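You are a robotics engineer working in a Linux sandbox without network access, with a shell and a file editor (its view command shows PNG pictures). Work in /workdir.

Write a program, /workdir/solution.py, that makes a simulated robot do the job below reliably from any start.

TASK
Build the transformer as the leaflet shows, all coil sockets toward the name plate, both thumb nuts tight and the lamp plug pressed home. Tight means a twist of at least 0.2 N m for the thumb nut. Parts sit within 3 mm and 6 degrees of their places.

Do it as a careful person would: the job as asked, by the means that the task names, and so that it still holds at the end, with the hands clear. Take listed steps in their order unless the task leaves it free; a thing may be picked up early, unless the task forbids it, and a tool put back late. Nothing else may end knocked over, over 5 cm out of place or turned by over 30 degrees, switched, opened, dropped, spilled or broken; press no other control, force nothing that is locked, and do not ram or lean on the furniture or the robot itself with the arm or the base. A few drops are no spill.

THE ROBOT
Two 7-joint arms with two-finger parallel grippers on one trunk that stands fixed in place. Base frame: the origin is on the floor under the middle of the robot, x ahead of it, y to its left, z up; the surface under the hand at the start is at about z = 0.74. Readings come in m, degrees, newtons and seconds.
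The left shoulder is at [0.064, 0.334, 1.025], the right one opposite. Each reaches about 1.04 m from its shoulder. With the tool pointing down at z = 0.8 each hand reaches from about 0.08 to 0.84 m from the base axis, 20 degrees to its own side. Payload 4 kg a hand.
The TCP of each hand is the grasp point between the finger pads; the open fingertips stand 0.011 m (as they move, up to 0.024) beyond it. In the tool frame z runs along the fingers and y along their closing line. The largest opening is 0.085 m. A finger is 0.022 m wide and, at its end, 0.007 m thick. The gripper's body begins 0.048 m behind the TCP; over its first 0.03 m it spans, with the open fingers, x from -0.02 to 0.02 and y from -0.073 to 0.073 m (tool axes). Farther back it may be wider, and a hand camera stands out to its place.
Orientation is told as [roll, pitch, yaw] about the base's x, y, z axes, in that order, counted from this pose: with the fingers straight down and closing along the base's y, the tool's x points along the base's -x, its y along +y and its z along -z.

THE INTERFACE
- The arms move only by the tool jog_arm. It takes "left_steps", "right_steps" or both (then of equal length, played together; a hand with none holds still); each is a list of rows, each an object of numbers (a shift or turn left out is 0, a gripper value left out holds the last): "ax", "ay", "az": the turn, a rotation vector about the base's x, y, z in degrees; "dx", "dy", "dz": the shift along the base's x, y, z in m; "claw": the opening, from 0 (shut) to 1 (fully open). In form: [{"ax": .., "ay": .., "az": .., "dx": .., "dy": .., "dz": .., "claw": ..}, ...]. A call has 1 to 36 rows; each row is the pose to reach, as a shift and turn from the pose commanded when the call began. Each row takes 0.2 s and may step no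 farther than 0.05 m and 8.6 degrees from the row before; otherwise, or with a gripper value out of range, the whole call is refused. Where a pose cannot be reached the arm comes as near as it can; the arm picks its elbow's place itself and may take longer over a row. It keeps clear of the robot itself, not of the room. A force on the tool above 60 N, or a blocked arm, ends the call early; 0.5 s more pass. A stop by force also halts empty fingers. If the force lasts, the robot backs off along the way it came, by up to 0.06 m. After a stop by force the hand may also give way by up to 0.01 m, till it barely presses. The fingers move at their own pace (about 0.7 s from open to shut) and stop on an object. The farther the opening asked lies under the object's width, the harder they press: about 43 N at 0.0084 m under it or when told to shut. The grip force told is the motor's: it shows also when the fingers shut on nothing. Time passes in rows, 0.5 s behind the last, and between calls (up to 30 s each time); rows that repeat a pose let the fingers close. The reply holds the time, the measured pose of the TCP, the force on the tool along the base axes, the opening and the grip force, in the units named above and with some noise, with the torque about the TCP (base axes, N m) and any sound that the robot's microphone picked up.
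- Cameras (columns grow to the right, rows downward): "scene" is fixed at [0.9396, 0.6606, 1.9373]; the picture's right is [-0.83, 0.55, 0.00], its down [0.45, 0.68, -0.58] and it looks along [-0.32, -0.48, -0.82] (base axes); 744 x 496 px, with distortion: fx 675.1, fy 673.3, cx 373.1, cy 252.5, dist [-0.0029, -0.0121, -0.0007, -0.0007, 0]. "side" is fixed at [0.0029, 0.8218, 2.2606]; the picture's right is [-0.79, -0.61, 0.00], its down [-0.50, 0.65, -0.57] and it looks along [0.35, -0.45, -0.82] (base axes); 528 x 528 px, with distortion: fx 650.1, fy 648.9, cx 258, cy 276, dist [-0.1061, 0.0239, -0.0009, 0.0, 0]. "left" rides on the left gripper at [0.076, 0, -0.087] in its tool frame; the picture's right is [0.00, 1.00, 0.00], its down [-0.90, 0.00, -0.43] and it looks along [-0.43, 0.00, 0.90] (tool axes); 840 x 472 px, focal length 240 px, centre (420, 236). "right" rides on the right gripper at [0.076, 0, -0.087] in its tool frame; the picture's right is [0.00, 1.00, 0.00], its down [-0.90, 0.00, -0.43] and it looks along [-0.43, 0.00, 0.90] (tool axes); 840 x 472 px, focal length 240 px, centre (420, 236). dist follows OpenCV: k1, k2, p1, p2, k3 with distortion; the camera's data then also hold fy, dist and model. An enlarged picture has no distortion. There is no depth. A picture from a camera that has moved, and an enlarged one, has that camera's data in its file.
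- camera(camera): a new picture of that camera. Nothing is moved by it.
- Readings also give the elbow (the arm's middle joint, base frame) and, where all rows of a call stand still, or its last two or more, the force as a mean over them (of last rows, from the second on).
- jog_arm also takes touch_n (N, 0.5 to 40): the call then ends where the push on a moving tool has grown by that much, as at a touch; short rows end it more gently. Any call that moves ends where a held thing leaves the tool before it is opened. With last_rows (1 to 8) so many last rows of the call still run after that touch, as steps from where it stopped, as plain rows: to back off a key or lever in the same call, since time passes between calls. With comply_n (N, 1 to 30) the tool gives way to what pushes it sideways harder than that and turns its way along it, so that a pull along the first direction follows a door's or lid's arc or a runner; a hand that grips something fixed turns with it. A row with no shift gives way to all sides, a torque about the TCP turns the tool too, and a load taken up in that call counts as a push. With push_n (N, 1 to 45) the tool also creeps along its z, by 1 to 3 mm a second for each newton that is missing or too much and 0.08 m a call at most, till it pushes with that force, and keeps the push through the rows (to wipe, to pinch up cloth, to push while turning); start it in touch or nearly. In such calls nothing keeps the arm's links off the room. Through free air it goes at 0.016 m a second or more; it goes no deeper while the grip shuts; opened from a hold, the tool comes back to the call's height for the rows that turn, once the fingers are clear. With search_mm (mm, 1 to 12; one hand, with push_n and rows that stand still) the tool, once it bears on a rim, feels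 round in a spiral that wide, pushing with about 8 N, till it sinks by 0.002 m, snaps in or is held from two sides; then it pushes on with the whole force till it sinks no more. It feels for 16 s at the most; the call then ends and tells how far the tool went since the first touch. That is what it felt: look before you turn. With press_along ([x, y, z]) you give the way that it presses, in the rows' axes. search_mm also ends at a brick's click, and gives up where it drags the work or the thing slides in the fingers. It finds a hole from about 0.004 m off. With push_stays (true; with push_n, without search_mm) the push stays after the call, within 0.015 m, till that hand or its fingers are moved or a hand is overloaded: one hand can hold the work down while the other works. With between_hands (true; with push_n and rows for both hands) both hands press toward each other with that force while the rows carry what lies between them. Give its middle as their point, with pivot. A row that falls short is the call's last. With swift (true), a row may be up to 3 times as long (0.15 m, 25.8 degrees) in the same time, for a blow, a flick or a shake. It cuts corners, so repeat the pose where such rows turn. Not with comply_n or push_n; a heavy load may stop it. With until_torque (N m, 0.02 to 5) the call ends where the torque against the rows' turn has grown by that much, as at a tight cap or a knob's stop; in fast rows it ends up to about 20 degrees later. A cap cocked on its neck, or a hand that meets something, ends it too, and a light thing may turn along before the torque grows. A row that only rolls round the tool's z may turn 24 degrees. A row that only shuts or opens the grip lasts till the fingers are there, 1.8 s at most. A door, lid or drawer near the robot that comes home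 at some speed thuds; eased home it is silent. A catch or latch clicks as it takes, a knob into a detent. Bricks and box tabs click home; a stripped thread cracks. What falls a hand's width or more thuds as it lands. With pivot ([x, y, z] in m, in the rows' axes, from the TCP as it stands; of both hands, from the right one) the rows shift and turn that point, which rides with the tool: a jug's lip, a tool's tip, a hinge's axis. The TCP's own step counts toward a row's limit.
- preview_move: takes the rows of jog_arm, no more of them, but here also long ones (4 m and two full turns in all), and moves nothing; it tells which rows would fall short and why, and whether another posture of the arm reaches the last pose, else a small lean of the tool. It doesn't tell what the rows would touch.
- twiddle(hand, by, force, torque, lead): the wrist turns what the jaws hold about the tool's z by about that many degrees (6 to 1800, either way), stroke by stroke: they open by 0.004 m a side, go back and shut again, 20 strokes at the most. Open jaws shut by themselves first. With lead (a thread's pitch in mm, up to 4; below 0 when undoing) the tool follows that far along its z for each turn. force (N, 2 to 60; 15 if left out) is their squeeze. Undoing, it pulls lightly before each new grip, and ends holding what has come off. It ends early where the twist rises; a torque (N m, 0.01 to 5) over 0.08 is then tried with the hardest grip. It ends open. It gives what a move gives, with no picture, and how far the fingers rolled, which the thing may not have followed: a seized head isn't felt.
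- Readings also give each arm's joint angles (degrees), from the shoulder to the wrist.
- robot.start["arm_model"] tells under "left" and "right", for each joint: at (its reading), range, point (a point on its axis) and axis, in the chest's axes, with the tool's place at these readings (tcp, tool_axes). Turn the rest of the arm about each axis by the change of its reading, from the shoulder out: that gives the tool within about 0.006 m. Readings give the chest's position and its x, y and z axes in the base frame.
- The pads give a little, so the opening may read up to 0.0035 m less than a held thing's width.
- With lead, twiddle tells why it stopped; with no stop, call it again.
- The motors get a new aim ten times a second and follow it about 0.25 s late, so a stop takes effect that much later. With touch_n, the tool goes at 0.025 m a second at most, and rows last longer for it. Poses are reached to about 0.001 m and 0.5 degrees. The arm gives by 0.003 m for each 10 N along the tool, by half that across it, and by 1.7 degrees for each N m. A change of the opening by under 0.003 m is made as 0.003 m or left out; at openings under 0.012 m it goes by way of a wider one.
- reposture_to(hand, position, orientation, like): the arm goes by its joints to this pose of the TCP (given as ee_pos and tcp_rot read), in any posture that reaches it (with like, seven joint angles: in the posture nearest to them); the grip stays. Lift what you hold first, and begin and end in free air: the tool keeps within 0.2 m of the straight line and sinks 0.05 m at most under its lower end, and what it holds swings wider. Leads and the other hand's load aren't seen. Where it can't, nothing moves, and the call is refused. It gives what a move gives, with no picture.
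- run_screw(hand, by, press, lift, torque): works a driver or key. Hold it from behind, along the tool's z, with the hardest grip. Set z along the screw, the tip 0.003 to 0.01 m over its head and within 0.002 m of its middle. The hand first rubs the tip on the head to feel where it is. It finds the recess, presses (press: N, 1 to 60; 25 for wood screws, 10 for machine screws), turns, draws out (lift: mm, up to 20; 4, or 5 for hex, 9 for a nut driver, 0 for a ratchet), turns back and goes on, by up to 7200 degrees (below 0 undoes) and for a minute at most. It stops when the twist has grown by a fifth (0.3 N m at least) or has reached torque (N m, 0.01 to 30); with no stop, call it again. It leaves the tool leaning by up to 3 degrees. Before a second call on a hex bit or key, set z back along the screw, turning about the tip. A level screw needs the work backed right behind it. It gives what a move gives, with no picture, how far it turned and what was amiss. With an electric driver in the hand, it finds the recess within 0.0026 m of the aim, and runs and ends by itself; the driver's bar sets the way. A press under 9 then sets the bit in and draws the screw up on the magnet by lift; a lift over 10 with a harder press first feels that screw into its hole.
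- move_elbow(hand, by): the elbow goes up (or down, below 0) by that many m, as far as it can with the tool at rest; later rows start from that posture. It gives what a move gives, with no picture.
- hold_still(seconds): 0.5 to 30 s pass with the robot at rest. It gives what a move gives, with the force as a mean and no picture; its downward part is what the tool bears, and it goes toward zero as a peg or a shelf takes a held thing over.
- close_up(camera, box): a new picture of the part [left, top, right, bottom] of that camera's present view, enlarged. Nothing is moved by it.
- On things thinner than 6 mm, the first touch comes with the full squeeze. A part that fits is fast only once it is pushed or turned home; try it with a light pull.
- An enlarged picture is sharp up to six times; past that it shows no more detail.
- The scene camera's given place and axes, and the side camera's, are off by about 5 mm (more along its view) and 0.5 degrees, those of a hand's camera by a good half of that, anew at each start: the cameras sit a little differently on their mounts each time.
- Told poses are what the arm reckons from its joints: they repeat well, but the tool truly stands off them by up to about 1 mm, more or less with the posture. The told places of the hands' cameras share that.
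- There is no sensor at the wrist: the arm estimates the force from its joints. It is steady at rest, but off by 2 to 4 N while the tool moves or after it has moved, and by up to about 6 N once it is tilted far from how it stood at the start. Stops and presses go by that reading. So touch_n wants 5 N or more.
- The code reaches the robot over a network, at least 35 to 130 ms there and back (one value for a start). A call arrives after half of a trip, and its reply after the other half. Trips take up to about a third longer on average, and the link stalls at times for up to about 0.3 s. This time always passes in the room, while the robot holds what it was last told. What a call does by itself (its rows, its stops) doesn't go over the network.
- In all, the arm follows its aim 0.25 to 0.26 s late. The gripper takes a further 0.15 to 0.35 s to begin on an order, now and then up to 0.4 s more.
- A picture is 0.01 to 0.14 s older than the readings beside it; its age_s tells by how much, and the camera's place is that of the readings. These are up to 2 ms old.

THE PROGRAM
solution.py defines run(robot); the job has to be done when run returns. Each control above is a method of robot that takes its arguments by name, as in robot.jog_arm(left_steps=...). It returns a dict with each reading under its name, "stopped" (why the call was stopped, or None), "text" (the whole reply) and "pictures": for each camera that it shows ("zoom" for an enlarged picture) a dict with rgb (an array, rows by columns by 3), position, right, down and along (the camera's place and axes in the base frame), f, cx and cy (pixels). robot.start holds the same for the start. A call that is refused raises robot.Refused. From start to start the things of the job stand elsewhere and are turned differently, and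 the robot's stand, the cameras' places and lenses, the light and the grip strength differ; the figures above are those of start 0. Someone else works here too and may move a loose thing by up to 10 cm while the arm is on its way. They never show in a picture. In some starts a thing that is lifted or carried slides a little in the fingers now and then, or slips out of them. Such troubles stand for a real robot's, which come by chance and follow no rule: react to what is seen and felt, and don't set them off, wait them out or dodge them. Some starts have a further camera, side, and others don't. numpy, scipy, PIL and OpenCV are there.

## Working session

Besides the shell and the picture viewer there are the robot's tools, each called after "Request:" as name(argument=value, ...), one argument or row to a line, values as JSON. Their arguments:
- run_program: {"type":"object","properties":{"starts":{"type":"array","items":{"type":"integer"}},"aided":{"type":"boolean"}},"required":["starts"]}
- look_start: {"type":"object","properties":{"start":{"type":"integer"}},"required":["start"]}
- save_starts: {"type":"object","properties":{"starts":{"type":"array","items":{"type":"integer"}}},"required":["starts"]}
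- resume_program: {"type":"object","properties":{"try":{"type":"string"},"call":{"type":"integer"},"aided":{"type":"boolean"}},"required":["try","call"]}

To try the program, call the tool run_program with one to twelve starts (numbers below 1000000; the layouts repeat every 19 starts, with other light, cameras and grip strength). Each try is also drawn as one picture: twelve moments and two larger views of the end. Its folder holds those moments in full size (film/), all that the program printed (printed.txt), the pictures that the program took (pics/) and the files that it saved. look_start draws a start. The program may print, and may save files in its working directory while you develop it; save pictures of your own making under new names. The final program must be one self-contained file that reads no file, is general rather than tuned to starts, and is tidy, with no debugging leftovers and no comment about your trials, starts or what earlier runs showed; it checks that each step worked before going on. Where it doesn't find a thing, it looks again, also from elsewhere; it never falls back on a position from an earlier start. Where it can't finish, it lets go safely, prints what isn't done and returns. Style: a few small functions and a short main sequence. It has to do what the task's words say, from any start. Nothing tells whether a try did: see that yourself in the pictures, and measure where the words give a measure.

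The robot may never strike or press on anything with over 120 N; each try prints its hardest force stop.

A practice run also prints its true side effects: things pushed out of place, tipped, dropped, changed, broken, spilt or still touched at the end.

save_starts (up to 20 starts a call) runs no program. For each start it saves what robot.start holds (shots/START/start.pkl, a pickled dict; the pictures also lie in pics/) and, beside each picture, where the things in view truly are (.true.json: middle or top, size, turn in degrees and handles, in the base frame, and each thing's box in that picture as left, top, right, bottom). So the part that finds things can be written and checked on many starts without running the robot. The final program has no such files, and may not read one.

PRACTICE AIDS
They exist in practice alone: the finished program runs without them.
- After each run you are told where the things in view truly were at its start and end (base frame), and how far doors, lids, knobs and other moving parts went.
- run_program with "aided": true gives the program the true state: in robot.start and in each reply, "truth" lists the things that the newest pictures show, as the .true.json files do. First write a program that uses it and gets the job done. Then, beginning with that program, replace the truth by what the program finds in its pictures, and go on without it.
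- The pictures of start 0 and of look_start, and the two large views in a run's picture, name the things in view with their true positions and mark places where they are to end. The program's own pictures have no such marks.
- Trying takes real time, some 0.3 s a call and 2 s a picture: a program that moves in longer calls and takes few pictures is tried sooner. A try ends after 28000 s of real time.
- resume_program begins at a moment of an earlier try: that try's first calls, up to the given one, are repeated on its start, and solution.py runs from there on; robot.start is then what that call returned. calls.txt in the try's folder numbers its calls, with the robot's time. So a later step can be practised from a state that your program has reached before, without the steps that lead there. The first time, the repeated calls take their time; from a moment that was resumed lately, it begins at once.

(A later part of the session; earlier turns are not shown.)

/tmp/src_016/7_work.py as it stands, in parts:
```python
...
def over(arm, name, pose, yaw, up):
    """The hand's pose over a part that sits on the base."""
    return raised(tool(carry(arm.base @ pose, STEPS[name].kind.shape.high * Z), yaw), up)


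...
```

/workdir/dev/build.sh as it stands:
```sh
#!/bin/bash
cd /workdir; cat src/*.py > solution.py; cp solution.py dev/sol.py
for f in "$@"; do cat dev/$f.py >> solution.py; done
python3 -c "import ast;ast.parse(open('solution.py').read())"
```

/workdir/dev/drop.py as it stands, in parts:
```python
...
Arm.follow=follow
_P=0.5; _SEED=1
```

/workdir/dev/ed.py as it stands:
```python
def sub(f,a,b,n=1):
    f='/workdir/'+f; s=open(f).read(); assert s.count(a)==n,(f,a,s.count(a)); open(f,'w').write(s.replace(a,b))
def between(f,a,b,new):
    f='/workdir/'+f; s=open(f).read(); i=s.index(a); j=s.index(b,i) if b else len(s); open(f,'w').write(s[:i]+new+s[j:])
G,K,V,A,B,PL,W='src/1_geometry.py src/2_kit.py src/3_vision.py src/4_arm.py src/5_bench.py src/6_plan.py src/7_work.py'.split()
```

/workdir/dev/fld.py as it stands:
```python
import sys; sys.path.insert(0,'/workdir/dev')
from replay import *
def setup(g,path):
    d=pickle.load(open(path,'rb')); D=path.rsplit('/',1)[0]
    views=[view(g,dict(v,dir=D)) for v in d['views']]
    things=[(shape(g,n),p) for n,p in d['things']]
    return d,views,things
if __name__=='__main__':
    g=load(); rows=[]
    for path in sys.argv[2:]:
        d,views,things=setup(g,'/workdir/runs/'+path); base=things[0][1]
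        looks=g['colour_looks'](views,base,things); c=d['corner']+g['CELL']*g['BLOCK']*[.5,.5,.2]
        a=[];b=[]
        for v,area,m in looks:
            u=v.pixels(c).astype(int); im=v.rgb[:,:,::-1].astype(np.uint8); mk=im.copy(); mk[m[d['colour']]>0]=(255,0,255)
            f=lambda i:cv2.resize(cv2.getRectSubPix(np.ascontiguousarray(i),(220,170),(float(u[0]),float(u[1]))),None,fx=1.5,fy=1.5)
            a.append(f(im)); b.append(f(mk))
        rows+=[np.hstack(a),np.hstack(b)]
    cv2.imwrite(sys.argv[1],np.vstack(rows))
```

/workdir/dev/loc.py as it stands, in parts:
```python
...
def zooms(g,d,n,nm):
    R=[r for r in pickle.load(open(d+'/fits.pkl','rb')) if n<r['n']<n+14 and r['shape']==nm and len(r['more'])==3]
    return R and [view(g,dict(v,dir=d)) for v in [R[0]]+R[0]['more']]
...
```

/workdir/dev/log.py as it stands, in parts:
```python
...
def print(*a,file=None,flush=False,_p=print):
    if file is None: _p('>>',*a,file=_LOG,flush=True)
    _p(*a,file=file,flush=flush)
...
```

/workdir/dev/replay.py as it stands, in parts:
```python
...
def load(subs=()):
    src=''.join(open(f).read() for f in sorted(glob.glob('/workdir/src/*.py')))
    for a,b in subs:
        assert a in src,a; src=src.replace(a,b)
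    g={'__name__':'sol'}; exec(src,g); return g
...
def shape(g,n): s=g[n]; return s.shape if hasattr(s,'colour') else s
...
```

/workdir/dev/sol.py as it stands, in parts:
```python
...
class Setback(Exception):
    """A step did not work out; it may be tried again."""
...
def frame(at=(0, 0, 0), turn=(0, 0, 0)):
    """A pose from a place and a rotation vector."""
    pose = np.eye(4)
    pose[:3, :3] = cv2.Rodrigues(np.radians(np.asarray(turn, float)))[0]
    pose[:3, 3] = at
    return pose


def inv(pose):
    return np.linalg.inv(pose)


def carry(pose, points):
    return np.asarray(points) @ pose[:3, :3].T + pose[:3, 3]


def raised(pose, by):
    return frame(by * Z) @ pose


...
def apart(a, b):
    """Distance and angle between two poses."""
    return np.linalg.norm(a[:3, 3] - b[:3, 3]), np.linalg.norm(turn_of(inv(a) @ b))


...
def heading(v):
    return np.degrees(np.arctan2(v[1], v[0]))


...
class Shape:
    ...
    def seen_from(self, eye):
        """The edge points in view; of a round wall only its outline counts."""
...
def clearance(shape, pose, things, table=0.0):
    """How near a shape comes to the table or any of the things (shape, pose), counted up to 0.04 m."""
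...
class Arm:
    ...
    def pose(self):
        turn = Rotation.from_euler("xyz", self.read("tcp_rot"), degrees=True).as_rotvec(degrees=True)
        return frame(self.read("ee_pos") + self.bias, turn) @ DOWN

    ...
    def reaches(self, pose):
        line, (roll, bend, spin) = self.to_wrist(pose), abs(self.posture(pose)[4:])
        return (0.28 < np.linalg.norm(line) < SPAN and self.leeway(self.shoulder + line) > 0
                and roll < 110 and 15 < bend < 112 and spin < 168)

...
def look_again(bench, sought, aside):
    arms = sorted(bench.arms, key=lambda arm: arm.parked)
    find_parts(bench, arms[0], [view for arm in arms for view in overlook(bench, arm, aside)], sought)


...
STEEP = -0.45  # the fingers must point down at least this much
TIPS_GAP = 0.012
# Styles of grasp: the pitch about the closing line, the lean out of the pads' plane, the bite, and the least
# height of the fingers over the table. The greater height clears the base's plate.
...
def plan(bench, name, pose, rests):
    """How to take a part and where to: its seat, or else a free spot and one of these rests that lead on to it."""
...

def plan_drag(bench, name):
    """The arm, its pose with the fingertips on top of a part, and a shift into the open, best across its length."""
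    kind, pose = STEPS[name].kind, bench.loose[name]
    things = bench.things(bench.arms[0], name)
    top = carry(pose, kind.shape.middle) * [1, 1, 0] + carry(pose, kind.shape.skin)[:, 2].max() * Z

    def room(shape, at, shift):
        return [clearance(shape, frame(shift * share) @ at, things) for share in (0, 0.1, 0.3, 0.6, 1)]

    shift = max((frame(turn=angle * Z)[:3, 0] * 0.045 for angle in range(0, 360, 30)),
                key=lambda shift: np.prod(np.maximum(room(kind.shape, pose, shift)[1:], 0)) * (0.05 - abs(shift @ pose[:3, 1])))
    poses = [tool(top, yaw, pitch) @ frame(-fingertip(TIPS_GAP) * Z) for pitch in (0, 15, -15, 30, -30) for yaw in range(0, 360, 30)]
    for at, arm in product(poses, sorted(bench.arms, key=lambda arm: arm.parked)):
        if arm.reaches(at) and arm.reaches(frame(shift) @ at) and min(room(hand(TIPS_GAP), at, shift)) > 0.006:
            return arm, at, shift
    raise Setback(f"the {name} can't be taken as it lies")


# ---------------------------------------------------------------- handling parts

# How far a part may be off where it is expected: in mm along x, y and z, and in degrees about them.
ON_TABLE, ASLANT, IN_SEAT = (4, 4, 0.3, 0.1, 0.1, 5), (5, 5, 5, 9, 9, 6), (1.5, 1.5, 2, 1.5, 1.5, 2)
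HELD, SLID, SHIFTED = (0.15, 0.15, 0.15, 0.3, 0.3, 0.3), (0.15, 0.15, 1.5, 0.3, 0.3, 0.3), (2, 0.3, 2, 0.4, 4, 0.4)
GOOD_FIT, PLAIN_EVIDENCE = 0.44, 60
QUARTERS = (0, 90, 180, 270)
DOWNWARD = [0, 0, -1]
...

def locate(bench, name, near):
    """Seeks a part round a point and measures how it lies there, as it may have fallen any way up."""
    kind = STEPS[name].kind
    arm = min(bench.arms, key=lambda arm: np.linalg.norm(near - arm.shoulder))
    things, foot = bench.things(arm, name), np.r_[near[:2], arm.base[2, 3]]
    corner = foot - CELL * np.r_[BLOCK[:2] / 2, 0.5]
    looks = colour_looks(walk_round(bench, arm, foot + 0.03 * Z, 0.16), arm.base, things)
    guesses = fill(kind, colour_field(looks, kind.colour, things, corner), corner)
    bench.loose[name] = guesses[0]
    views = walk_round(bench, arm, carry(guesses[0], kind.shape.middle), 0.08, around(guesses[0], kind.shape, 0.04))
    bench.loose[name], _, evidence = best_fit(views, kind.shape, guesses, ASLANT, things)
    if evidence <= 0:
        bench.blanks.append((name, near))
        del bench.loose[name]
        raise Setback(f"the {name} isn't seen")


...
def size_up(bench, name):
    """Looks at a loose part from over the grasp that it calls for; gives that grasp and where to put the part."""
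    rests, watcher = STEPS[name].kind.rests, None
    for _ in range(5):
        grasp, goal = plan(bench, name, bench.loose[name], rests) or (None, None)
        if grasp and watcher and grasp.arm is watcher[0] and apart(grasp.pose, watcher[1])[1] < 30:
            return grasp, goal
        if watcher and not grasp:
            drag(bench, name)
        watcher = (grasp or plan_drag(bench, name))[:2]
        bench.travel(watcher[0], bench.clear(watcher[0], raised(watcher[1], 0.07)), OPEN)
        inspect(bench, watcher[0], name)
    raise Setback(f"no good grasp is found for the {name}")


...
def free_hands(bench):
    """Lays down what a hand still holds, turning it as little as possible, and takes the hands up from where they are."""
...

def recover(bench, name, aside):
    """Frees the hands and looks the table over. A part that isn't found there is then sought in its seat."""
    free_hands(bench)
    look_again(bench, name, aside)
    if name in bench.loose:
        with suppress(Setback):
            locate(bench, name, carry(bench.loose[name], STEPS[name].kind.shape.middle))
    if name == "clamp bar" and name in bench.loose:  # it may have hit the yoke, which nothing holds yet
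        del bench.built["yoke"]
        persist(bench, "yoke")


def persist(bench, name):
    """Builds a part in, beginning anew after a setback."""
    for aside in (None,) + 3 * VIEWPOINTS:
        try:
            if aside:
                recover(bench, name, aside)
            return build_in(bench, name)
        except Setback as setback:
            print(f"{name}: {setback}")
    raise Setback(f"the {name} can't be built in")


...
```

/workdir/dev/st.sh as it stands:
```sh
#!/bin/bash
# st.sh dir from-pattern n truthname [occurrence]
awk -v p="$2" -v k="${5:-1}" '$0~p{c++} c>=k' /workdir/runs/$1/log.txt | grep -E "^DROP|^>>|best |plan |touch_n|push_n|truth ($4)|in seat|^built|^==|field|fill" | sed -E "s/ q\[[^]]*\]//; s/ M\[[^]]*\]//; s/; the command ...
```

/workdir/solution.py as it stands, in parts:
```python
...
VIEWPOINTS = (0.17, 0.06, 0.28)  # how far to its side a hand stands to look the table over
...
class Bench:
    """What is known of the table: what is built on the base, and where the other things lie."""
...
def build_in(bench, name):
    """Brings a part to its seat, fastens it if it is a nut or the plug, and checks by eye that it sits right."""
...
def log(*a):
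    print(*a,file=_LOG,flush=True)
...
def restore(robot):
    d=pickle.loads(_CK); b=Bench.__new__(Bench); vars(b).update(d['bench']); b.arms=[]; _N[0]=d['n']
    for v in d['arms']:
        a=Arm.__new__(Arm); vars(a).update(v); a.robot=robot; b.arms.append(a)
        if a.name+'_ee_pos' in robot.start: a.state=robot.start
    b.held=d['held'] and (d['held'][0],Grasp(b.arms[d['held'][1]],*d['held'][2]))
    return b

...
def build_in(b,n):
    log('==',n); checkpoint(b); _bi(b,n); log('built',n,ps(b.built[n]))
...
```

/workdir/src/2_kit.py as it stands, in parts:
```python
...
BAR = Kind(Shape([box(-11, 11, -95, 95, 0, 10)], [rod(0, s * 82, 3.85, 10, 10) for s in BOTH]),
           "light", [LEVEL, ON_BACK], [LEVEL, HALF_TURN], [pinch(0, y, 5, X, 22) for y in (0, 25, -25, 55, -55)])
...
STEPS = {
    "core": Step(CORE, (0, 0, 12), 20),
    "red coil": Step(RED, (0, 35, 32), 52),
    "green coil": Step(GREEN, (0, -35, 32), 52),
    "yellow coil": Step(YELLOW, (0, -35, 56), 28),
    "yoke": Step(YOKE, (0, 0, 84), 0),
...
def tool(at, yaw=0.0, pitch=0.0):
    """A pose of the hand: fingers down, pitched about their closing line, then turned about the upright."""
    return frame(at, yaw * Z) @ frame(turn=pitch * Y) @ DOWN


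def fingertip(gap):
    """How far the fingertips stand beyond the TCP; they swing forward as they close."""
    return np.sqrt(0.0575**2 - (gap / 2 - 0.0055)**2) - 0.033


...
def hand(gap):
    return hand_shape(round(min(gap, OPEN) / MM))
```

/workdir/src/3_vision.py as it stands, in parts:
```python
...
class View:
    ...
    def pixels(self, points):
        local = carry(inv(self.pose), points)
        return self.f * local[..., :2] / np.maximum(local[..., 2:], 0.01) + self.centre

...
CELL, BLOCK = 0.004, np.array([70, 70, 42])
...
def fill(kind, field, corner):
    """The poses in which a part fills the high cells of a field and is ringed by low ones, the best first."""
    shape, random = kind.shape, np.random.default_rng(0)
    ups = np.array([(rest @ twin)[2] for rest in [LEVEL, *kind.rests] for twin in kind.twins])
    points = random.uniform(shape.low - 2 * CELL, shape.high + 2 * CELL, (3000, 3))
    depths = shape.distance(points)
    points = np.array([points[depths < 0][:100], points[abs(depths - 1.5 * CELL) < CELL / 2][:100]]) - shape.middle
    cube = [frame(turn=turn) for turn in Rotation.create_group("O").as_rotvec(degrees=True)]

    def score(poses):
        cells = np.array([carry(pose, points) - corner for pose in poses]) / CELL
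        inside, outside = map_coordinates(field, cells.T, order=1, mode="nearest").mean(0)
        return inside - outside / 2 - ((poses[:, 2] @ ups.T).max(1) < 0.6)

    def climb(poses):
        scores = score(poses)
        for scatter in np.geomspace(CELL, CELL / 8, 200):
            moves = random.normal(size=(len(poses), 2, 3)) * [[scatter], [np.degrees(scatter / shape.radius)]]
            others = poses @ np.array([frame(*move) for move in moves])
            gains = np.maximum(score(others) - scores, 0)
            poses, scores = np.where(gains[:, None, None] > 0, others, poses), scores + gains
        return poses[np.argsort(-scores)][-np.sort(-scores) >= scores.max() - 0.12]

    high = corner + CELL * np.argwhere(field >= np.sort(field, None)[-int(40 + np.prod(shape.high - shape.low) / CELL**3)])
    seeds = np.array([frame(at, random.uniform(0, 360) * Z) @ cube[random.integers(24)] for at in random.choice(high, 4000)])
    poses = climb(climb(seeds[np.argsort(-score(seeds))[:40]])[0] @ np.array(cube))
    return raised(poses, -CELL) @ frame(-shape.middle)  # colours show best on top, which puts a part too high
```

```bash
cd /workdir/dev; cat > e11.py <<'E'
from ed import *
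sub(V,"        return inside - outside / 2 - ((poses[:, 2] @ ups.T).max(1) < 0.6)\n","        return inside - outside / 2 - 0.3 * np.arccos(np.minimum((poses[:, 2] @ ups.T).max(1), 1))\n")
E
python3 e11.py; cd ..; python3 dev/fld.py /tmp/a.png 025_start62/field466.pkl 025_start67/field221.pkl; cd dev; (OMP_NUM_THREADS=1 timeout 570 python3 loc.py '025*' 0 fit > /tmp/l0 2>&1 & OMP_NUM_THREADS=1 timeout 570 python3 loc.py '025*' 1 fit > /tmp/l1 2>&1; wait); sort -k3,3 -k1,1 /tmp/l0 /tmp/l1 | cut -c1-130 | sed -E 's/yaw-?[0-9]+ //; s/ [0-9]+s \|//' | grep -E "NUT|PLUG|YOKE|^58|^64|^66|^67|^63|^65.*GREEN"
```

```text
63 385 BAR n=4 d[0, -1, 3] tilt92/90 | q0.65 e183 d[-2, 1, -1] tilt90/90 yaw0 old ['183']
63 421 BAR n=4 d[-1, 0, 6] tilt90/90 | q0.64 e188 d[-2, 1, -1] tilt90/90 yaw-0 old ['188']
63 446 BAR n=4 d[-2, -1, 6] tilt90/90 | q0.62 e162 d[-2, 0, -1] tilt90/90 yaw0 old ['163']
58 74 CORE n=4 d[0, -2, -5] tilt90/90 | q0.46 e205 d[0, -1, -4] tilt90/90 yaw-65 old ['-162']
58 96 CORE n=4 d[-1, -2, -6] tilt90/90 | q0.42 e260 d[2, -1, -4] tilt90/90 yaw-34 old ['-201']
64 121 CORE n=4 d[0, 2, 7] tilt1/13 | q0.54 e549 d[2, 1, 0] tilt13/13 yaw0 old ['-43']
64 79 CORE n=4 d[1, 4, 8] tilt0/13 | q0.49 e550 d[2, 1, 0] tilt13/13 yaw0 old ['-14']
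66 117 CORE n=2 d[-2, -2, 1] tilt8/0 | q0.61 e604 d[1, 0, 0] tilt0/0 yaw0 old ['-51']
66 76 CORE n=2 d[-1, 0, 3] tilt6/0 | q0.60 e617 d[1, 0, 0] tilt0/0 yaw0 old ['-76']
67 128 CORE n=2 d[-5, 2, -6] tilt97/103 | q0.65 e538 d[-1, 1, 1] tilt103/103 yaw0 old ['535']
67 76 CORE n=2 d[-1, 3, -3] tilt0/0 | q0.59 e690 d[0, 2, 0] tilt0/0 yaw-0 old ['690']
65 164 GREEN n=19 d[1, 0, -7] tilt1/11 | q0.71 e485 d[0, 0, 0] tilt11/11 yaw0 old ['485']
65 206 GREEN n=23 d[1, 1, -5] tilt1/11 | q0.70 e475 d[1, 1, 1] tilt11/11 yaw0 old ['476']
65 321 GREEN n=7 d[3, 1, -2] tilt180/0 | q0.72 e517 d[0, 0, 0] tilt1/0 yaw0 old ['532']
57 398 NUT n=16 d[1, -1, 0] tilt179/0 | q0.77 e238 d[1, 0, 0] tilt0/0 yaw-38 old ['243']
57 493 NUT n=20 d[-1, 0, -1] tilt180/0 | q0.76 e242 d[0, 0, 0] tilt1/0 yaw-4 old ['242']
57 539 NUT n=24 d[0, -1, 1] tilt180/0 | q0.75 e256 d[1, -1, 0] tilt0/0 yaw51 old ['255']
59 340 NUT n=7 d[0, 2, -3] tilt179/180 | q0.73 e306 d[0, 1, 0] tilt180/180 yaw61 old ['306']
59 455 NUT n=23 d[0, 0, 0] tilt180/0 | q0.71 e240 d[0, 0, 0] tilt0/0 yaw45 old ['237']
59 545 NUT n=4 d[-2, -1, -1] tilt179/180 | q0.69 e297 d[0, -1, 0] tilt180/180 yaw28 old ['297']
59 593 NUT n=4 d[-1, -1, -1] tilt180/180 | q0.69 e296 d[0, -1, 0] tilt180/180 yaw67 old ['296']
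67 507 NUT n=24 d[-3, 2, 0] tilt91/0 | q0.75 e235 d[-1, 1, 0] tilt1/0 yaw24 old ['93']
67 548 NUT n=24 d[-3, 2, 0] tilt90/0 | q0.75 e243 d[-1, 1, 0] tilt1/0 yaw24 old ['239']
59 730 PLUG n=8 d[-2, 0, 2] tilt0/90 | q0.59 e355 d[-1, -1, 0] tilt91/90 yaw-0 old ['357']
62 466 PLUG n=12 d[2, 4, 7] tilt89/90 | q0.68 e380 d[1, 1, 0] tilt90/90 yaw-0 old ['-7']
62 491 PLUG n=9 d[8, -9, 9] tilt0/90 | q0.16 e-140 d[5, -12, 0] tilt88/90 yaw-90 old ['-162']
65 752 PLUG n=10 d[0, 0, 1] tilt1/90 | q0.61 e345 d[1, -1, 0] tilt91/90 yaw-0 old ['344']
67 638 PLUG n=13 d[-2, 2, 2] tilt1/90 | q0.58 e355 d[-1, 1, 0] tilt91/90 yaw1 old ['355']
63 144 RED n=14 d[-1, 5, 1] tilt90/14 | q0.73 e513 d[0, 1, -1] tilt13/14 yaw-0 old ['526']
63 215 RED n=24 d[2, 6, -2] tilt179/0 | q0.81 e646 d[0, 1, 0] tilt0/0 yaw0 old ['646']
63 95 RED n=18 d[-5, 3, 5] tilt91/14 | q0.84 e596 d[-2, 0, -2] tilt14/14 yaw0 old ['550']
67 221 RED n=24 d[6, -1, 3] tilt90/0 | q0.73 e619 d[0, 2, 0] tilt0/0 yaw-0 old ['132']
67 272 RED n=24 d[6, -3, 3] tilt91/0 | q0.76 e621 d[0, 2, 0] tilt0/0 yaw-0 old ['621']
67 365 YELLOW n=4 d[-2, -1, -2] tilt180/0 | q0.83 e753 d[-1, 2, 0] tilt0/0 yaw0 old ['752']
63 323 YOKE n=4 d[0, -2, -6] tilt3/90 | q0.83 e243 d[0, 1, 0] tilt7/90 yaw0 old ['243']
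65 513 YOKE n=2 d[0, -2, 1] tilt1/0 | q0.69 e238 d[0, 0, -1] tilt1/0 yaw0 old ['75']
65 561 YOKE n=3 d[0, 1, 1] tilt0/0 | q0.74 e233 d[0, 0, -1] tilt1/0 yaw0 old ['231']
```

View /tmp/a.png

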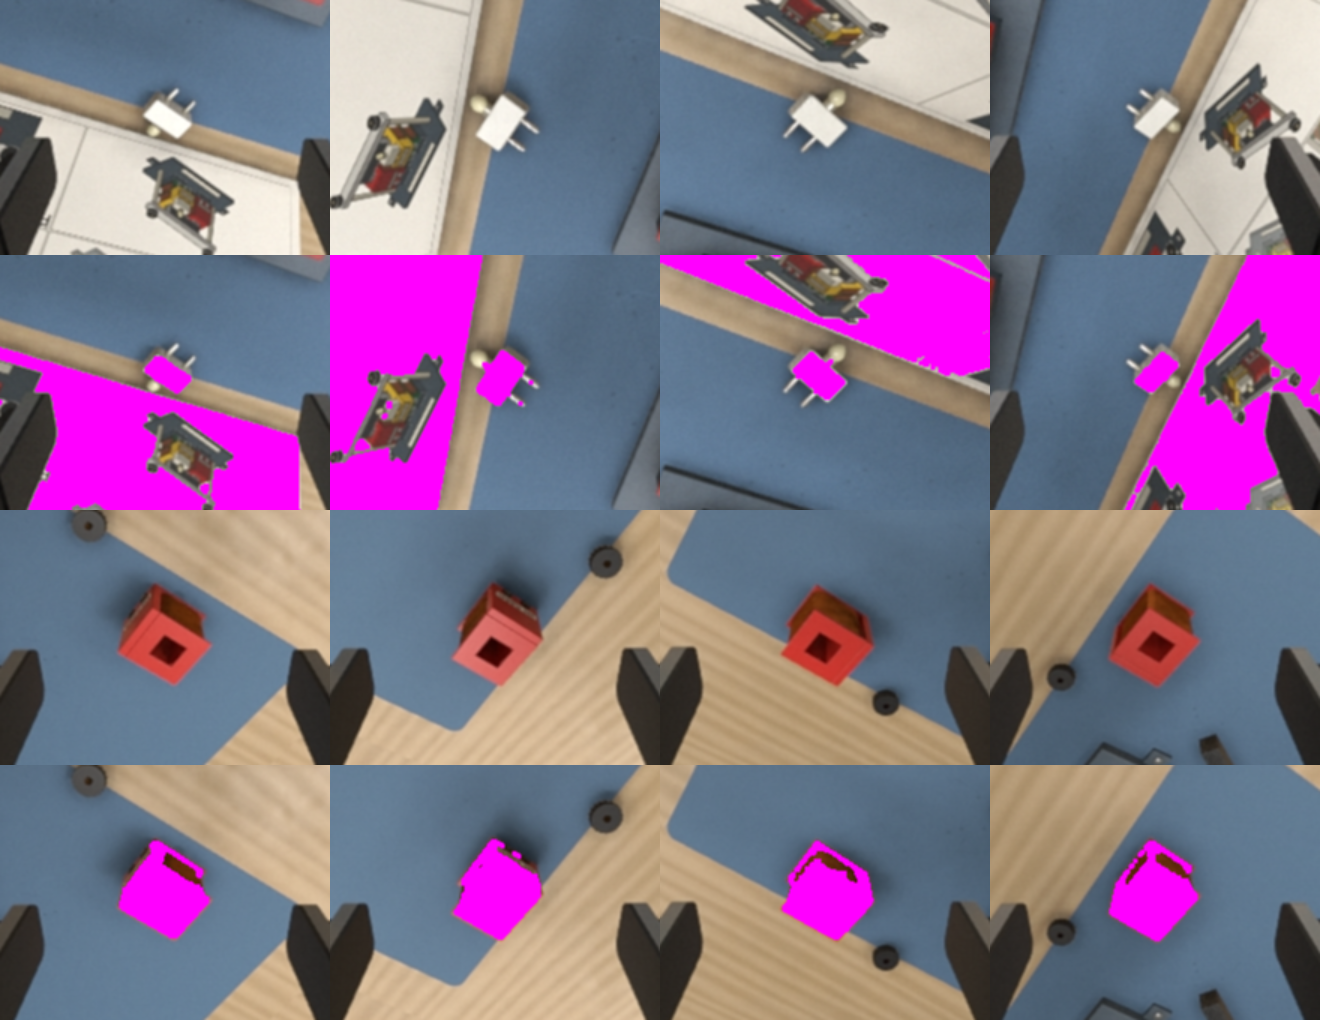

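```bash
cd /workdir/dev; cat > one.py <<'E'
from loc import *
g=load(); d='/workdir/runs/'+sys.argv[1]; n=int(sys.argv[2]); nm=sys.argv[3]
D,views,things=setup(g,f'{d}/field{n}.pkl'); kind=g[nm]
fld=g['colour_field'](g['colour_looks'](views,things[0][1],things),D['colour'],things,D['corner'])
r=g['fill'](kind,fld,D['corner']); z=zooms(g,d,n,nm); np.set_printoptions(precision=2,suppress=True)
F=[g['fit_pose'](z,kind.shape,p,g['ASLANT'],things) for p in r]
for p,f in zip(r,F): print((g['carry'](p,kind.shape.middle)*1000).round(),p[2,:3],p[:3,2],'->',(g['carry'](f.pose,kind.shape.middle)*1000).round(),f.pose[:3,2],round(f.quality,2),round(f.evidence))
f=max(F,key=lambda f:f.evidence); ims=[]
for v in z:
    im=np.ascontiguousarray(v.rgb[:,:,::-1].astype(np.uint8)); s=kind.shape
    for u in v.pixels(g['carry'](f.pose,s.points[s.seen_from(g['carry'](np.linalg.inv(f.pose),v.pose[:3,3]))])): cv2.circle(im,(int(u[0]),int(u[1])),1,(255,0,255),-1)
    ims.append(cv2.resize(im,None,fx=.8,fy=.8,interpolation=cv2.INTER_AREA))
cv2.imwrite('/tmp/a.png',np.vstack([np.hstack(ims[:2]),np.hstack(ims[2:])]))
E
python3 one.py 025_start58 74 CORE
```

```text
[782. 103. 780.] [-0.   -1.   -0.01] [ 0.98 -0.18 -0.01] -> [782. 104. 781.] [ 0.98 -0.2   0.  ] 0.46 205
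[784. 104. 780.] [-0.    1.    0.01] [ 0.99 -0.16  0.01] -> [783. 104. 780.] [ 0.98 -0.2   0.01] 0.43 181
[780. 102. 783.] [ 0.   -1.   -0.01] [-0.98  0.18 -0.01] -> [782. 104. 780.] [-0.98  0.2  -0.  ] 0.32 151
[783. 103. 782.] [0.01 1.   0.  ] [-0.96  0.26  0.  ] -> [783. 105. 780.] [-0.98  0.2  -0.  ] 0.33 150
```

View /tmp/a.png

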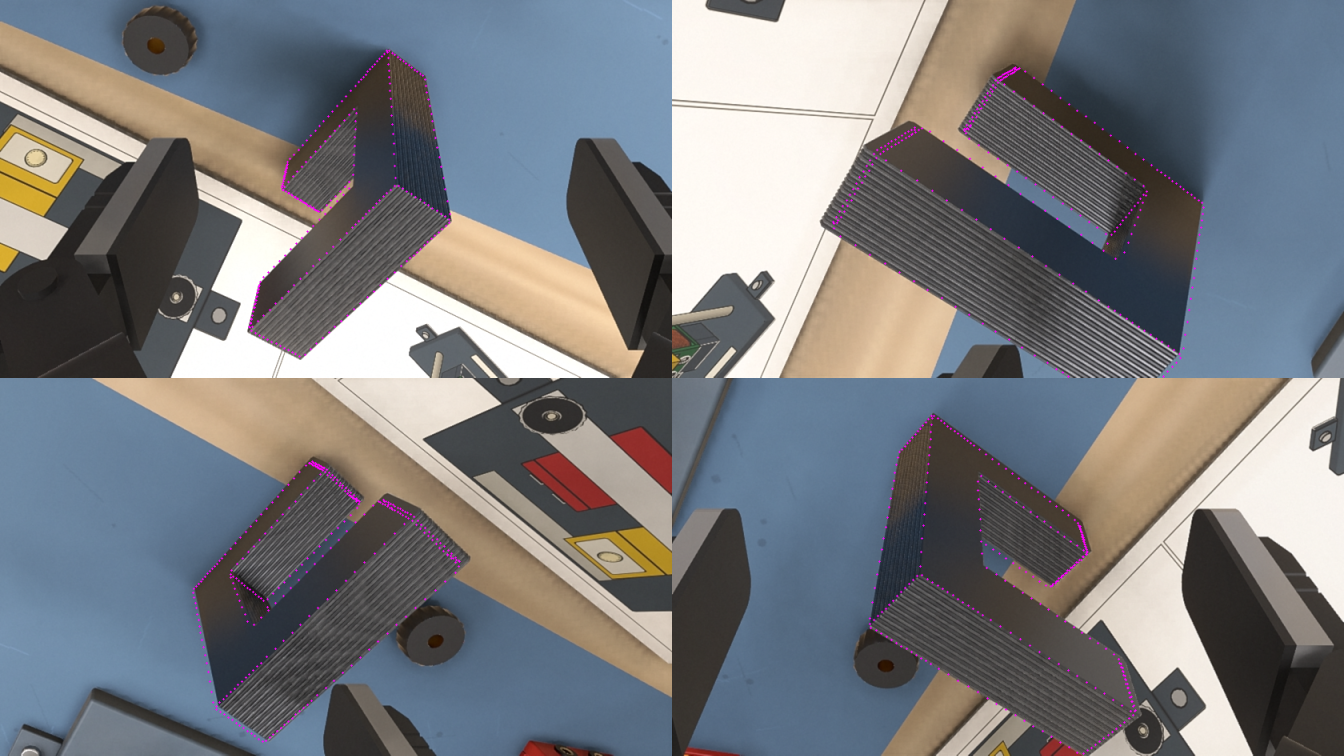

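```bash
cd /workdir/dev; cat > e12.py <<'E'
from ed import *
sub(V,'''    poses = climb(climb(seeds[np.argsort(-score(seeds))[:40]])[0] @ np.array(cube))
    return raised(poses, -CELL) @ frame(-shape.middle)  # colours show best on top, which puts a part too high
''','''    poses = climb(climb(seeds[np.argsort(-score(seeds))[:40]])[0] @ np.array(cube)) @ frame(-shape.middle)
    return [raised(pose, -min(0.005, clearance(shape, pose, [], corner[2] + CELL / 2))) for pose in poses]
''')
sub(V,'''    """The poses in which a part fills the high cells of a field and is ringed by low ones, the best first."""
''','''    """The poses in which a part fills the high cells of a field and is ringed by low ones, the best first.

    They are put a little lower than that, since colours show best on top.
    """
''')
between(PL,"def plan_drag",None,'''def plan_drag(bench, name):
    """The arm, its pose with the fingertips on top of a part, and the shift that draws the part into the open.

    The bar on its edge is drawn crosswise by the brink of its top, so that it tips over.
    """
    kind, pose = STEPS[name].kind, bench.loose[name]
    things, on_edge = bench.things(bench.arms[0], name), kind is BAR and abs(pose[2, 0]) > 0.7
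    skin, middle = carry(pose, kind.shape.skin), carry(pose, kind.pinches[0][0])[:2]
    top = np.r_[middle, skin[np.linalg.norm(skin[:, :2] - middle, axis=1) < 0.03, 2].max()]

    def room(shape, at, way):
        return np.array([clearance(shape, frame(way * DRAG * share) @ at, things) for share in (0, 0.1, 0.3, 0.6, 1)])

    def merit(way):
        gaps = room(kind.shape, pose, way)
        return np.minimum(gaps, 8 * gaps).sum()

    ways = [frame(turn=(heading(pose[:, 1]) + 90 + angle) * Z)[:3, 0] for angle in range(0, 360, 180 if on_edge else 30)]
    poses = [tool(top, yaw, pitch) @ frame(-fingertip(TIPS_GAP) * Z) for pitch in (0, 15, -15, 30, -30) for yaw in range(0, 360, 30)]
    for way, at, arm in product(sorted(ways, key=merit)[::-1][:6], poses, sorted(bench.arms, key=lambda arm: arm.parked)):
        at = frame(on_edge * way * (abs(way @ at[:3, :2]) @ TIPS + 0.002)) @ at
        if arm.reaches(at) and arm.reaches(frame(way * DRAG) @ at) and room(hand(TIPS_GAP), at, way).min() > 0.004:
            return arm, at, way * DRAG
    raise Setback(f"the {name} can't be taken as it lies")
''')
sub(PL,"TIPS_GAP = 0.012\n","DRAG = 0.045\nTIPS_GAP, TIPS = 0.012, (0.007, 0.013)  # the opening for dragging, and half the size of both fingertips then\n")
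E
python3 e12.py; grep -l restore *.py *.sh; cat mkres* res*.py 2>/dev/null | head -40; cat > pd.py <<'E'
# pd.py dir name : plan from the last checkpoint
from replay import *
import re
g=load(); d='/workdir/runs/'+sys.argv[1]; name=sys.argv[2]; np.set_printoptions(precision=2,suppress=True)
cks=sorted(glob.glob(d+'/ck*.pkl'),key=lambda f:int(re.findall(r'ck(\d+)',f)[0]))
if len(sys.argv)>3: cks=[d+f'/ck{sys.argv[3]}.pkl']
for ck in cks[::-1]:
    D=pickle.load(open(ck,'rb'))
    if name in D['bench']['loose']: break
b=g['Bench'].__new__(g['Bench']); vars(b).update(D['bench']); b.arms=[]
for v in D['arms']:
    a=g['Arm'].__new__(g['Arm']); vars(a).update(v); b.arms.append(a)
inv=np.linalg.inv; print(ck,'part',(inv(b.arms[0].base)@b.loose[name])[:3,3]*1000,'leaflet',(inv(b.arms[0].base)@b.leaflet)[:3,3]*1000)
t=time.time(); r=g['plan'](b,name,b.loose[name],g['STEPS'][name].kind.rests); print('plan',bool(r),round(time.time()-t,1))
t=time.time()
try: a,at,s=g['plan_drag'](b,name); print(a.name,at[:3,3]*1000,at[:3,2],at[:3,1],s*1000,round(time.time()-t,1))
except Exception as e: print(repr(e))
E
python3 pd.py 025_start56 "clamp bar"; python3 pd.py 025_start61 "clamp bar"; python3 pd.py 025_start63 "clamp bar"; cd ..; for s in 59 67; do dev/st.sh 025_start$s "DROP (left|right) nut" 60 thumb | grep -B7 -A3 ">>.*\(no good\|can't\)"; done
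```

```text
log.py
t_nut.py
/workdir/runs/025_start56/ck796.pkl part [65.29 -2.56 -0.08] leaflet [211.05  45.49   0.28]
plan False 2.3
right [701.03 -11.88 774.26] [ 0.  0. -1.] [0. 1. 0.] [ 21.77 -39.38   0.  ] 1.7
/workdir/runs/025_start61/ck550.pkl part [ 60.21 -47.11  11.31] leaflet [212.12   8.53   1.64]
plan False 4.6
right [695.36  -7.76 788.32] [ 0.  0. -1.] [0. 1. 0.] [ 15.97 -42.07   0.  ] 1.7
/workdir/runs/025_start63/ck1560.pkl part [-204.32   71.32   10.5 ] leaflet [ 151.67 -111.85    0.59]
plan False 0.1
left [424.93  11.58 786.32] [ 0.  0. -1.] [0. 1. 0.] [-44.63  -5.8    0.  ] 0.0
 best NUT of 4 #1 q=0.72 e=79/79 [579. 334.8 754.1] [179.98 0.15 -66.99]
 plan left nut at [579. 334.8 754.1] [179.98 0.15 -66.99]: left w26 [579. 334.8 766.1] [0. -0. -156.99] -> [455.2 -109.1 766. ] [0.15 0.02 -90. ] 13.1
 best NUT of 4 #1 q=0.69 e=75/75 [579. 334.9 754.1] [179.97 0.16 25.01]
 plan left nut at [579. 334.9 754.1] [179.97 0.16 25.01]: right w26 [569.9 330.7 766.2] [-0. -30. 25.01] -> [455.3 -90. 762.5] [0. 59.84 89.97] 2.1s
 best NUT of 4 #2 q=0.68 e=87/87 [579.6 333.6 753.9] [179.97 0.16 -154.32]
 plan left nut at [579.6 333.6 753.9] [179.97 0.16 -154.32]: left w26 [588.7 337.9 766.3] [0. -30. -154.32] -> [455.3 -129.7 762.5] [0. 59.84 89.97] 6
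 best NUT of 4 #0 q=0.68 e=77/77 [578.6 334.8 754.1] [179.98 0.16 -154.63]
>> left nut: no good grasp is found for the left nut
 field455 dark views 4 max 1.00 16.5s
 fill NUT n=24 [423.9 -24. 750.7] [174.79 6.5 22.29] 2.1s
 best NUT of 24 #7 q=0.70 e=237/234 [424.1 -23.4 740.3] [-0.36 -0.15 117.05]
 best NUT of 3 #0 q=0.16 e=-26/-33 [585.5 -90.8 850.3] [0.33 0.53 0.16]
 best NUT of 3 #1 q=0.16 e=-22/-24 [586.5 -96.9 857.4] [1.7 0.54 0.6 ]
 in seat None
 field507 dark views 4 max 1.00 9.7s
 fill NUT n=24 [552.1 -34.3 830.8] [33.14 33.83 -138.9 ] 1.2s
 best NUT of 24 #20 q=0.36 e=93/86 [550.6 -37.4 820.7] [-15.53 -10.09 -39.16]
 plan right nut at [550.6 -37.4 820.7] [-15.53 -10.09 -39.16]: None 7.7s
>> right nut: the right nut can't be taken as it lies
== right nut
 best NUT of 3 #0 q=0.17 e=-21/-29 [585.4 -91. 849.4] [-0.33 0.37 0.17]
 best NUT of 3 #2 q=0.19 e=-15/-999 [584. -96.5 856. ] [4.98 8.86 -0.16]
```

```bash
cd /workdir/dev; cat > e13.py <<'E'
from ed import *
sub(W,'''    for _ in range(5):
        grasp, goal = plan(bench, name, bench.loose[name], rests) or (None, None)
        if grasp and watcher and grasp.arm is watcher[0] and apart(grasp.pose, watcher[1])[1] < 30:
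''','''    for looks in range(6):
        grasp, goal = plan(bench, name, bench.loose[name], rests) or (None, None)
        if grasp and looks and (looks > 2 or grasp.arm is watcher[0] and apart(grasp.pose, watcher[1])[1] < 30):
''')
sub(W,"        if watcher and not grasp:","        if looks and not grasp:")
E
python3 e13.py; cat >> pd.py <<'E'
for k in range(5):
    try: a,at,s=g['plan_drag'](b,name)
    except Exception as e: print(repr(e)); break
    b.loose[name]=g['frame'](s)@b.loose[name]; r=g['plan'](b,name,b.loose[name],g['STEPS'][name].kind.rests); print(' drag',a.name,(s*1000).round(),bool(r))
    if r: break
E
python3 pd.py 025_start56 "clamp bar"; python3 pd.py 025_start61 "clamp bar"; cat t_nut.py; ls ../runs/023* -d | tr '\n' ' '
```

```text
/workdir/runs/025_start56/ck796.pkl part [65.29 -2.56 -0.08] leaflet [211.05  45.49   0.28]
plan False 2.8
right [701.03 -11.88 774.26] [ 0.  0. -1.] [0. 1. 0.] [ 21.77 -39.38   0.  ] 2.3
 drag right [ 22. -39.   0.] True
/workdir/runs/025_start61/ck550.pkl part [ 60.21 -47.11  11.31] leaflet [212.12   8.53   1.64]
plan False 4.6
right [695.36  -7.76 788.32] [ 0.  0. -1.] [0. 1. 0.] [ 15.97 -42.07   0.  ] 1.8
 drag right [ 16. -42.   0.] True
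def run(robot):
    b=restore(robot); _N[0]=238; arm=b.arms[0]; log(robot.start['stopped'], list(robot.start))
    b.held=None; b.built['left nut']=seat_of('left nut')
    arm.set_gap(0.015); arm.call('hold_still',seconds=1)
    for i in range(4):
        arm.play([arm.pose@frame(turn=0.5*Z)]*4)
    arm.set_gap(0.04); arm.call('hold_still',seconds=1)
    arm.call('twiddle',hand=arm.name,by=90,lead=1.0,torque=0.5)
    arm.call('twiddle',hand=arm.name,by=90,lead=1.0,torque=0.5)
    rise(arm,0.05)
    name='right nut'
    grasp,seat=pick(b,name); arm=grasp.arm
    at=hover(b,name,grasp,seat); log('home',tp(at))
    off=frame((0.0025,0.001,0))@at
    arm.play(arm.line(arm.pose,raised(off,0.004),0.0015)+[raised(off,0.004)]*2,touch_n=7)
    log('above home',(arm.pose[2,3]-at[2,3])*1000)
    arm.play([arm.pose]*3,push_n=8,search_mm=4,press_along=[0,0,-1]); log(arm.state['text'])
    log('above home',(arm.pose[2,3]-at[2,3])*1000)
    for i in range(3):
        t=time.time(); r=arm.call('twiddle',hand=arm.name,by=1500,lead=1.0,torque=0.35); log(r,time.time()-t)
        log('above home',(arm.pose[2,3]-at[2,3])*1000)
        if r: break
    b.held=None; rise(arm,0.05); confirm(b,arm,name,seat); log(ps(b.built[name])); checkpoint(b)
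    name='lamp plug'
    grasp,seat=pick(b,name); arm=grasp.arm
    at=hover(b,name,grasp,seat); log('home',tp(at)); checkpoint(b)
    def see():
        v=arm.look(carry(seat,PLUG.shape.skin*2-[0,0,0.01]))
        p,q=fit_pose(v,PLUG.shape,arm.pose@b.held[1].hold,(2,2,4,1,3,1),b.standing(arm)); log('plug',ps(inv(arm.base)@p))
    arm.play(arm.line(arm.pose,raised(at,0.004),0.0015)+[raised(at,0.004)]*2,touch_n=10)
    log('above home',(arm.pose[2,3]-at[2,3])*1000); see()
    for f in (10,20,30):
        arm.play([arm.pose]*12,push_n=f,press_along=[0,0,-1]); log('above home',(arm.pose[2,3]-at[2,3])*1000); see()
    release(b,arm); confirm(b,arm,name,seat); log(ps(b.built[name]))
../runs/023_start56 ../runs/023_start57 ../runs/023_start58 ../runs/023_start59 ../runs/023_start60 ../runs/023_start61 ../runs/023_start62 ../runs/023_start63 ../runs/023_start64 ../runs/023_start65 ../runs/023_start66 ../runs/023_start67 
```

```bash
cd /workdir/dev; cat > e14.py <<'E'
from ed import *
between(W,"def recover","def persist",'''def find_again(bench, name, near):
    """Locates a part that was lost. The bar may have hit the yoke, which nothing holds yet."""
    locate(bench, name, near)
    if name == "clamp bar":
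        bench.built.pop("yoke", None)
        persist(bench, "yoke")


def recover(bench, name, aside):
    """Frees the hands and looks the table over. A part that isn't found there is then sought in its seat."""
    free_hands(bench)
    look_again(bench, name, aside)
    if name in bench.loose:
        find_again(bench, name, carry(bench.loose[name], STEPS[name].kind.shape.middle))


''')
sub(W,"            locate(bench, name, near)\n    raise","            find_again(bench, name, near)\n    raise")
E
python3 e14.py; cd ..; sed -i 's/_P=0.5; _SEED=1/_P=0.5; _SEED=2/' dev/drop.py; dev/build.sh log drop; grep -n "DROP\|^checkpoint" runs/025_start63/log.txt | tail -18 | head -6; grep -n "field385" -B3 -A32 runs/025_start63/log.txt | grep -E "#|checkp" | cut -c1-60 | tail -14; sed -n 392,402p runs/025_start63/calls.txt
```

```text
644:checkpoint 395
657:checkpoint 400
839:checkpoint 547
851:checkpoint 551
1030:checkpoint 694
1042:checkpoint 698
642-     best BAR of 4 #1 q=0.64 e=183/183 [497.  -80.2 750.
644-checkpoint 395
645-  #396 t963.4 r jog_17  -> [633.5 -59.6 897.6] [  -0.1  
646-  #397 t964.6 r jog_3  -> [633.5 -59.7 898.1] [  -0.1   
647-  #398 look right f=756
649-  #399 t970.1 r jog_22  -> [632.8 -58.9 897.5] [  0.1   
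650-  #400 look right f=752
652-     best YOKE of 1 #0 q=0.73 e=105/-999 [632.7 -58.2 82
653-     best YOKE of 1 #0 q=0.74 e=105/-999 [632.7 -58.2 82
657-checkpoint 400
659-  #401 t976.3 r jog_22  -> [543.  -73.5 871.9] [  0.2  -
660-  #402 t980.1 r jog_16  -> [492.9 -81.9 855.4] [-0.2 -0.
661-  #403 look right f=648
662-     best BAR of 4 #0 q=0.73 e=56/40 [497.4 -80.4 749.7]
392 954.1 s jog_arm
393 954.2 s close_up
394 958.2 s jog_arm
395 958.3 s close_up
396 963.4 s jog_arm
397 964.6 s jog_arm
398 964.6 s close_up
399 970.1 s jog_arm
400 970.2 s close_up
401 976.3 s jog_arm
402 980.1 s jog_arm
```

```bash
cd /workdir; cat > dev/mkres.py <<'E'
# mkres.py dir ck name : solution.py that goes on from a checkpoint with this part only
import sys,pickle,base64,zlib,subprocess
d=pickle.load(open(f'/workdir/runs/{sys.argv[1]}/ck{sys.argv[2]}.pkl','rb'))
for a in d['arms']: a['state']={k:v for k,v in a['state'].items() if k not in('pictures','truth')}; a['wide']=dict(a['wide'],rgb=a['wide']['rgb']*0)
subprocess.run(['/workdir/dev/build.sh','log'])
open('/workdir/solution.py','a').write(f'''
import zlib,base64
_CK=zlib.decompress(base64.b64decode({base64.b64encode(zlib.compress(pickle.dumps(d)))!r}))
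def run(robot):
    b=restore(robot); spy=Bench.__new__(Bench)
    class Spy:
        Refused=robot.Refused; start=robot.start
        def __getattr__(s,k):
            def f(**a):
                r=getattr(robot,k)(**a)
                for t in r.get('truth') or []:
                    val=(tuple(round(c*1000) for c in t.get('centre',())),t.get('yaw'))
                    if val not in _TR.setdefault(t['name'],set()): _TR[t['name']].add(val); log('       truth',t['name'],*val,{{k:v for k,v in t.items() if k not in('name','centre','yaw','size','box')}})
                return r
            return f
    for a in b.arms: a.robot=Spy()
    for k in ('blanks','misses'): vars(b).setdefault(k,[])
    vars(b).setdefault('trail',b.arms[0].base[:3,3])
    name={sys.argv[3]!r}
    for aside in (None,)+VIEWPOINTS[:{int(sys.argv[4]) if len(sys.argv)>4 else 1}]:
        try:
            if aside: recover(b,name,aside)
            return build_in(b,name)
        except Setback as e: print(e)
''')
E
python3 dev/mkres.py 025_start63 400 "clamp bar" 0; ls -la solution.py
```

```text
-rw-r--r-- 1 agent agent 87143 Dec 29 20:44 solution.py
```

Request:
resume_program(
  try="025_start63",
  call=400,
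  aided=true,
)

```text
start 63: the program ran to its end; ended at 1088 s after 48 calls; force stops 0; side effects: none; picture: runs/026_start63/film.png
truly, at the start (base frame, m): horseshoe core middle [0.671, 0.362, 0.776], turned -125.0 degrees; red coil middle [0.652, 0.184, 0.764], turned 30.0 degrees; green coil middle [0.728, -0.146, 0.752], turned -86.0 degrees; yellow coil middle [0.629, -0.447, 0.752], turned -63.0 degrees; iron yoke middle [0.463, 0.085, 0.75], turned -5.0 degrees; clamp bar middle [0.435, -0.009, 0.745], turned 21.0 degrees; thumb nut middle [0.503, 0.148, 0.747], turned 154.0 degrees; thumb nut middle [0.67, -0.251, 0.747], turned 106.0 degrees; lamp plug middle [0.508, -0.165, 0.749], turned -180.0 degrees; lamp holder middle [0.69, -0.34, 0.75], turned -90.0 degrees
truly, at the end (base frame, m): horseshoe core middle [0.635, -0.059, 0.788], turned 90.0 degrees; red coil middle [0.631, -0.024, 0.796], turned -90.0 degrees; green coil middle [0.632, -0.095, 0.784], turned -90.0 degrees; yellow coil middle [0.622, -0.094, 0.808], turned -90.0 degrees; iron yoke middle [0.635, -0.059, 0.834], turned -90.0 degrees; clamp bar middle [0.635, -0.061, 0.849], turned -90.0 degrees; thumb nut middle [0.503, 0.148, 0.747], turned 154.0 degrees; thumb nut middle [0.67, -0.251, 0.747], turned 106.0 degrees; lamp plug middle [0.493, -0.176, 0.749], turned -174.0 degrees; transformer leaflet middle [0.885, -0.166, 0.873], turned -88.0 degrees; lamp holder middle [0.69, -0.34, 0.75], turned -90.0 degrees; blue resistor middle [0.537, 0.557, 0.765], turned -90.0 degrees; white link plug middle [0.599, 0.557, 0.765], turned -90.0 degrees
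```

```bash
cd /workdir; dev/build.sh log drop; cp -r src backup/src_027
rm -rf runs/0{0*,1*}_start*/pics; df -h . | tail -1
```

```text
/dev/vda        252G   15G   67G  18% /
```

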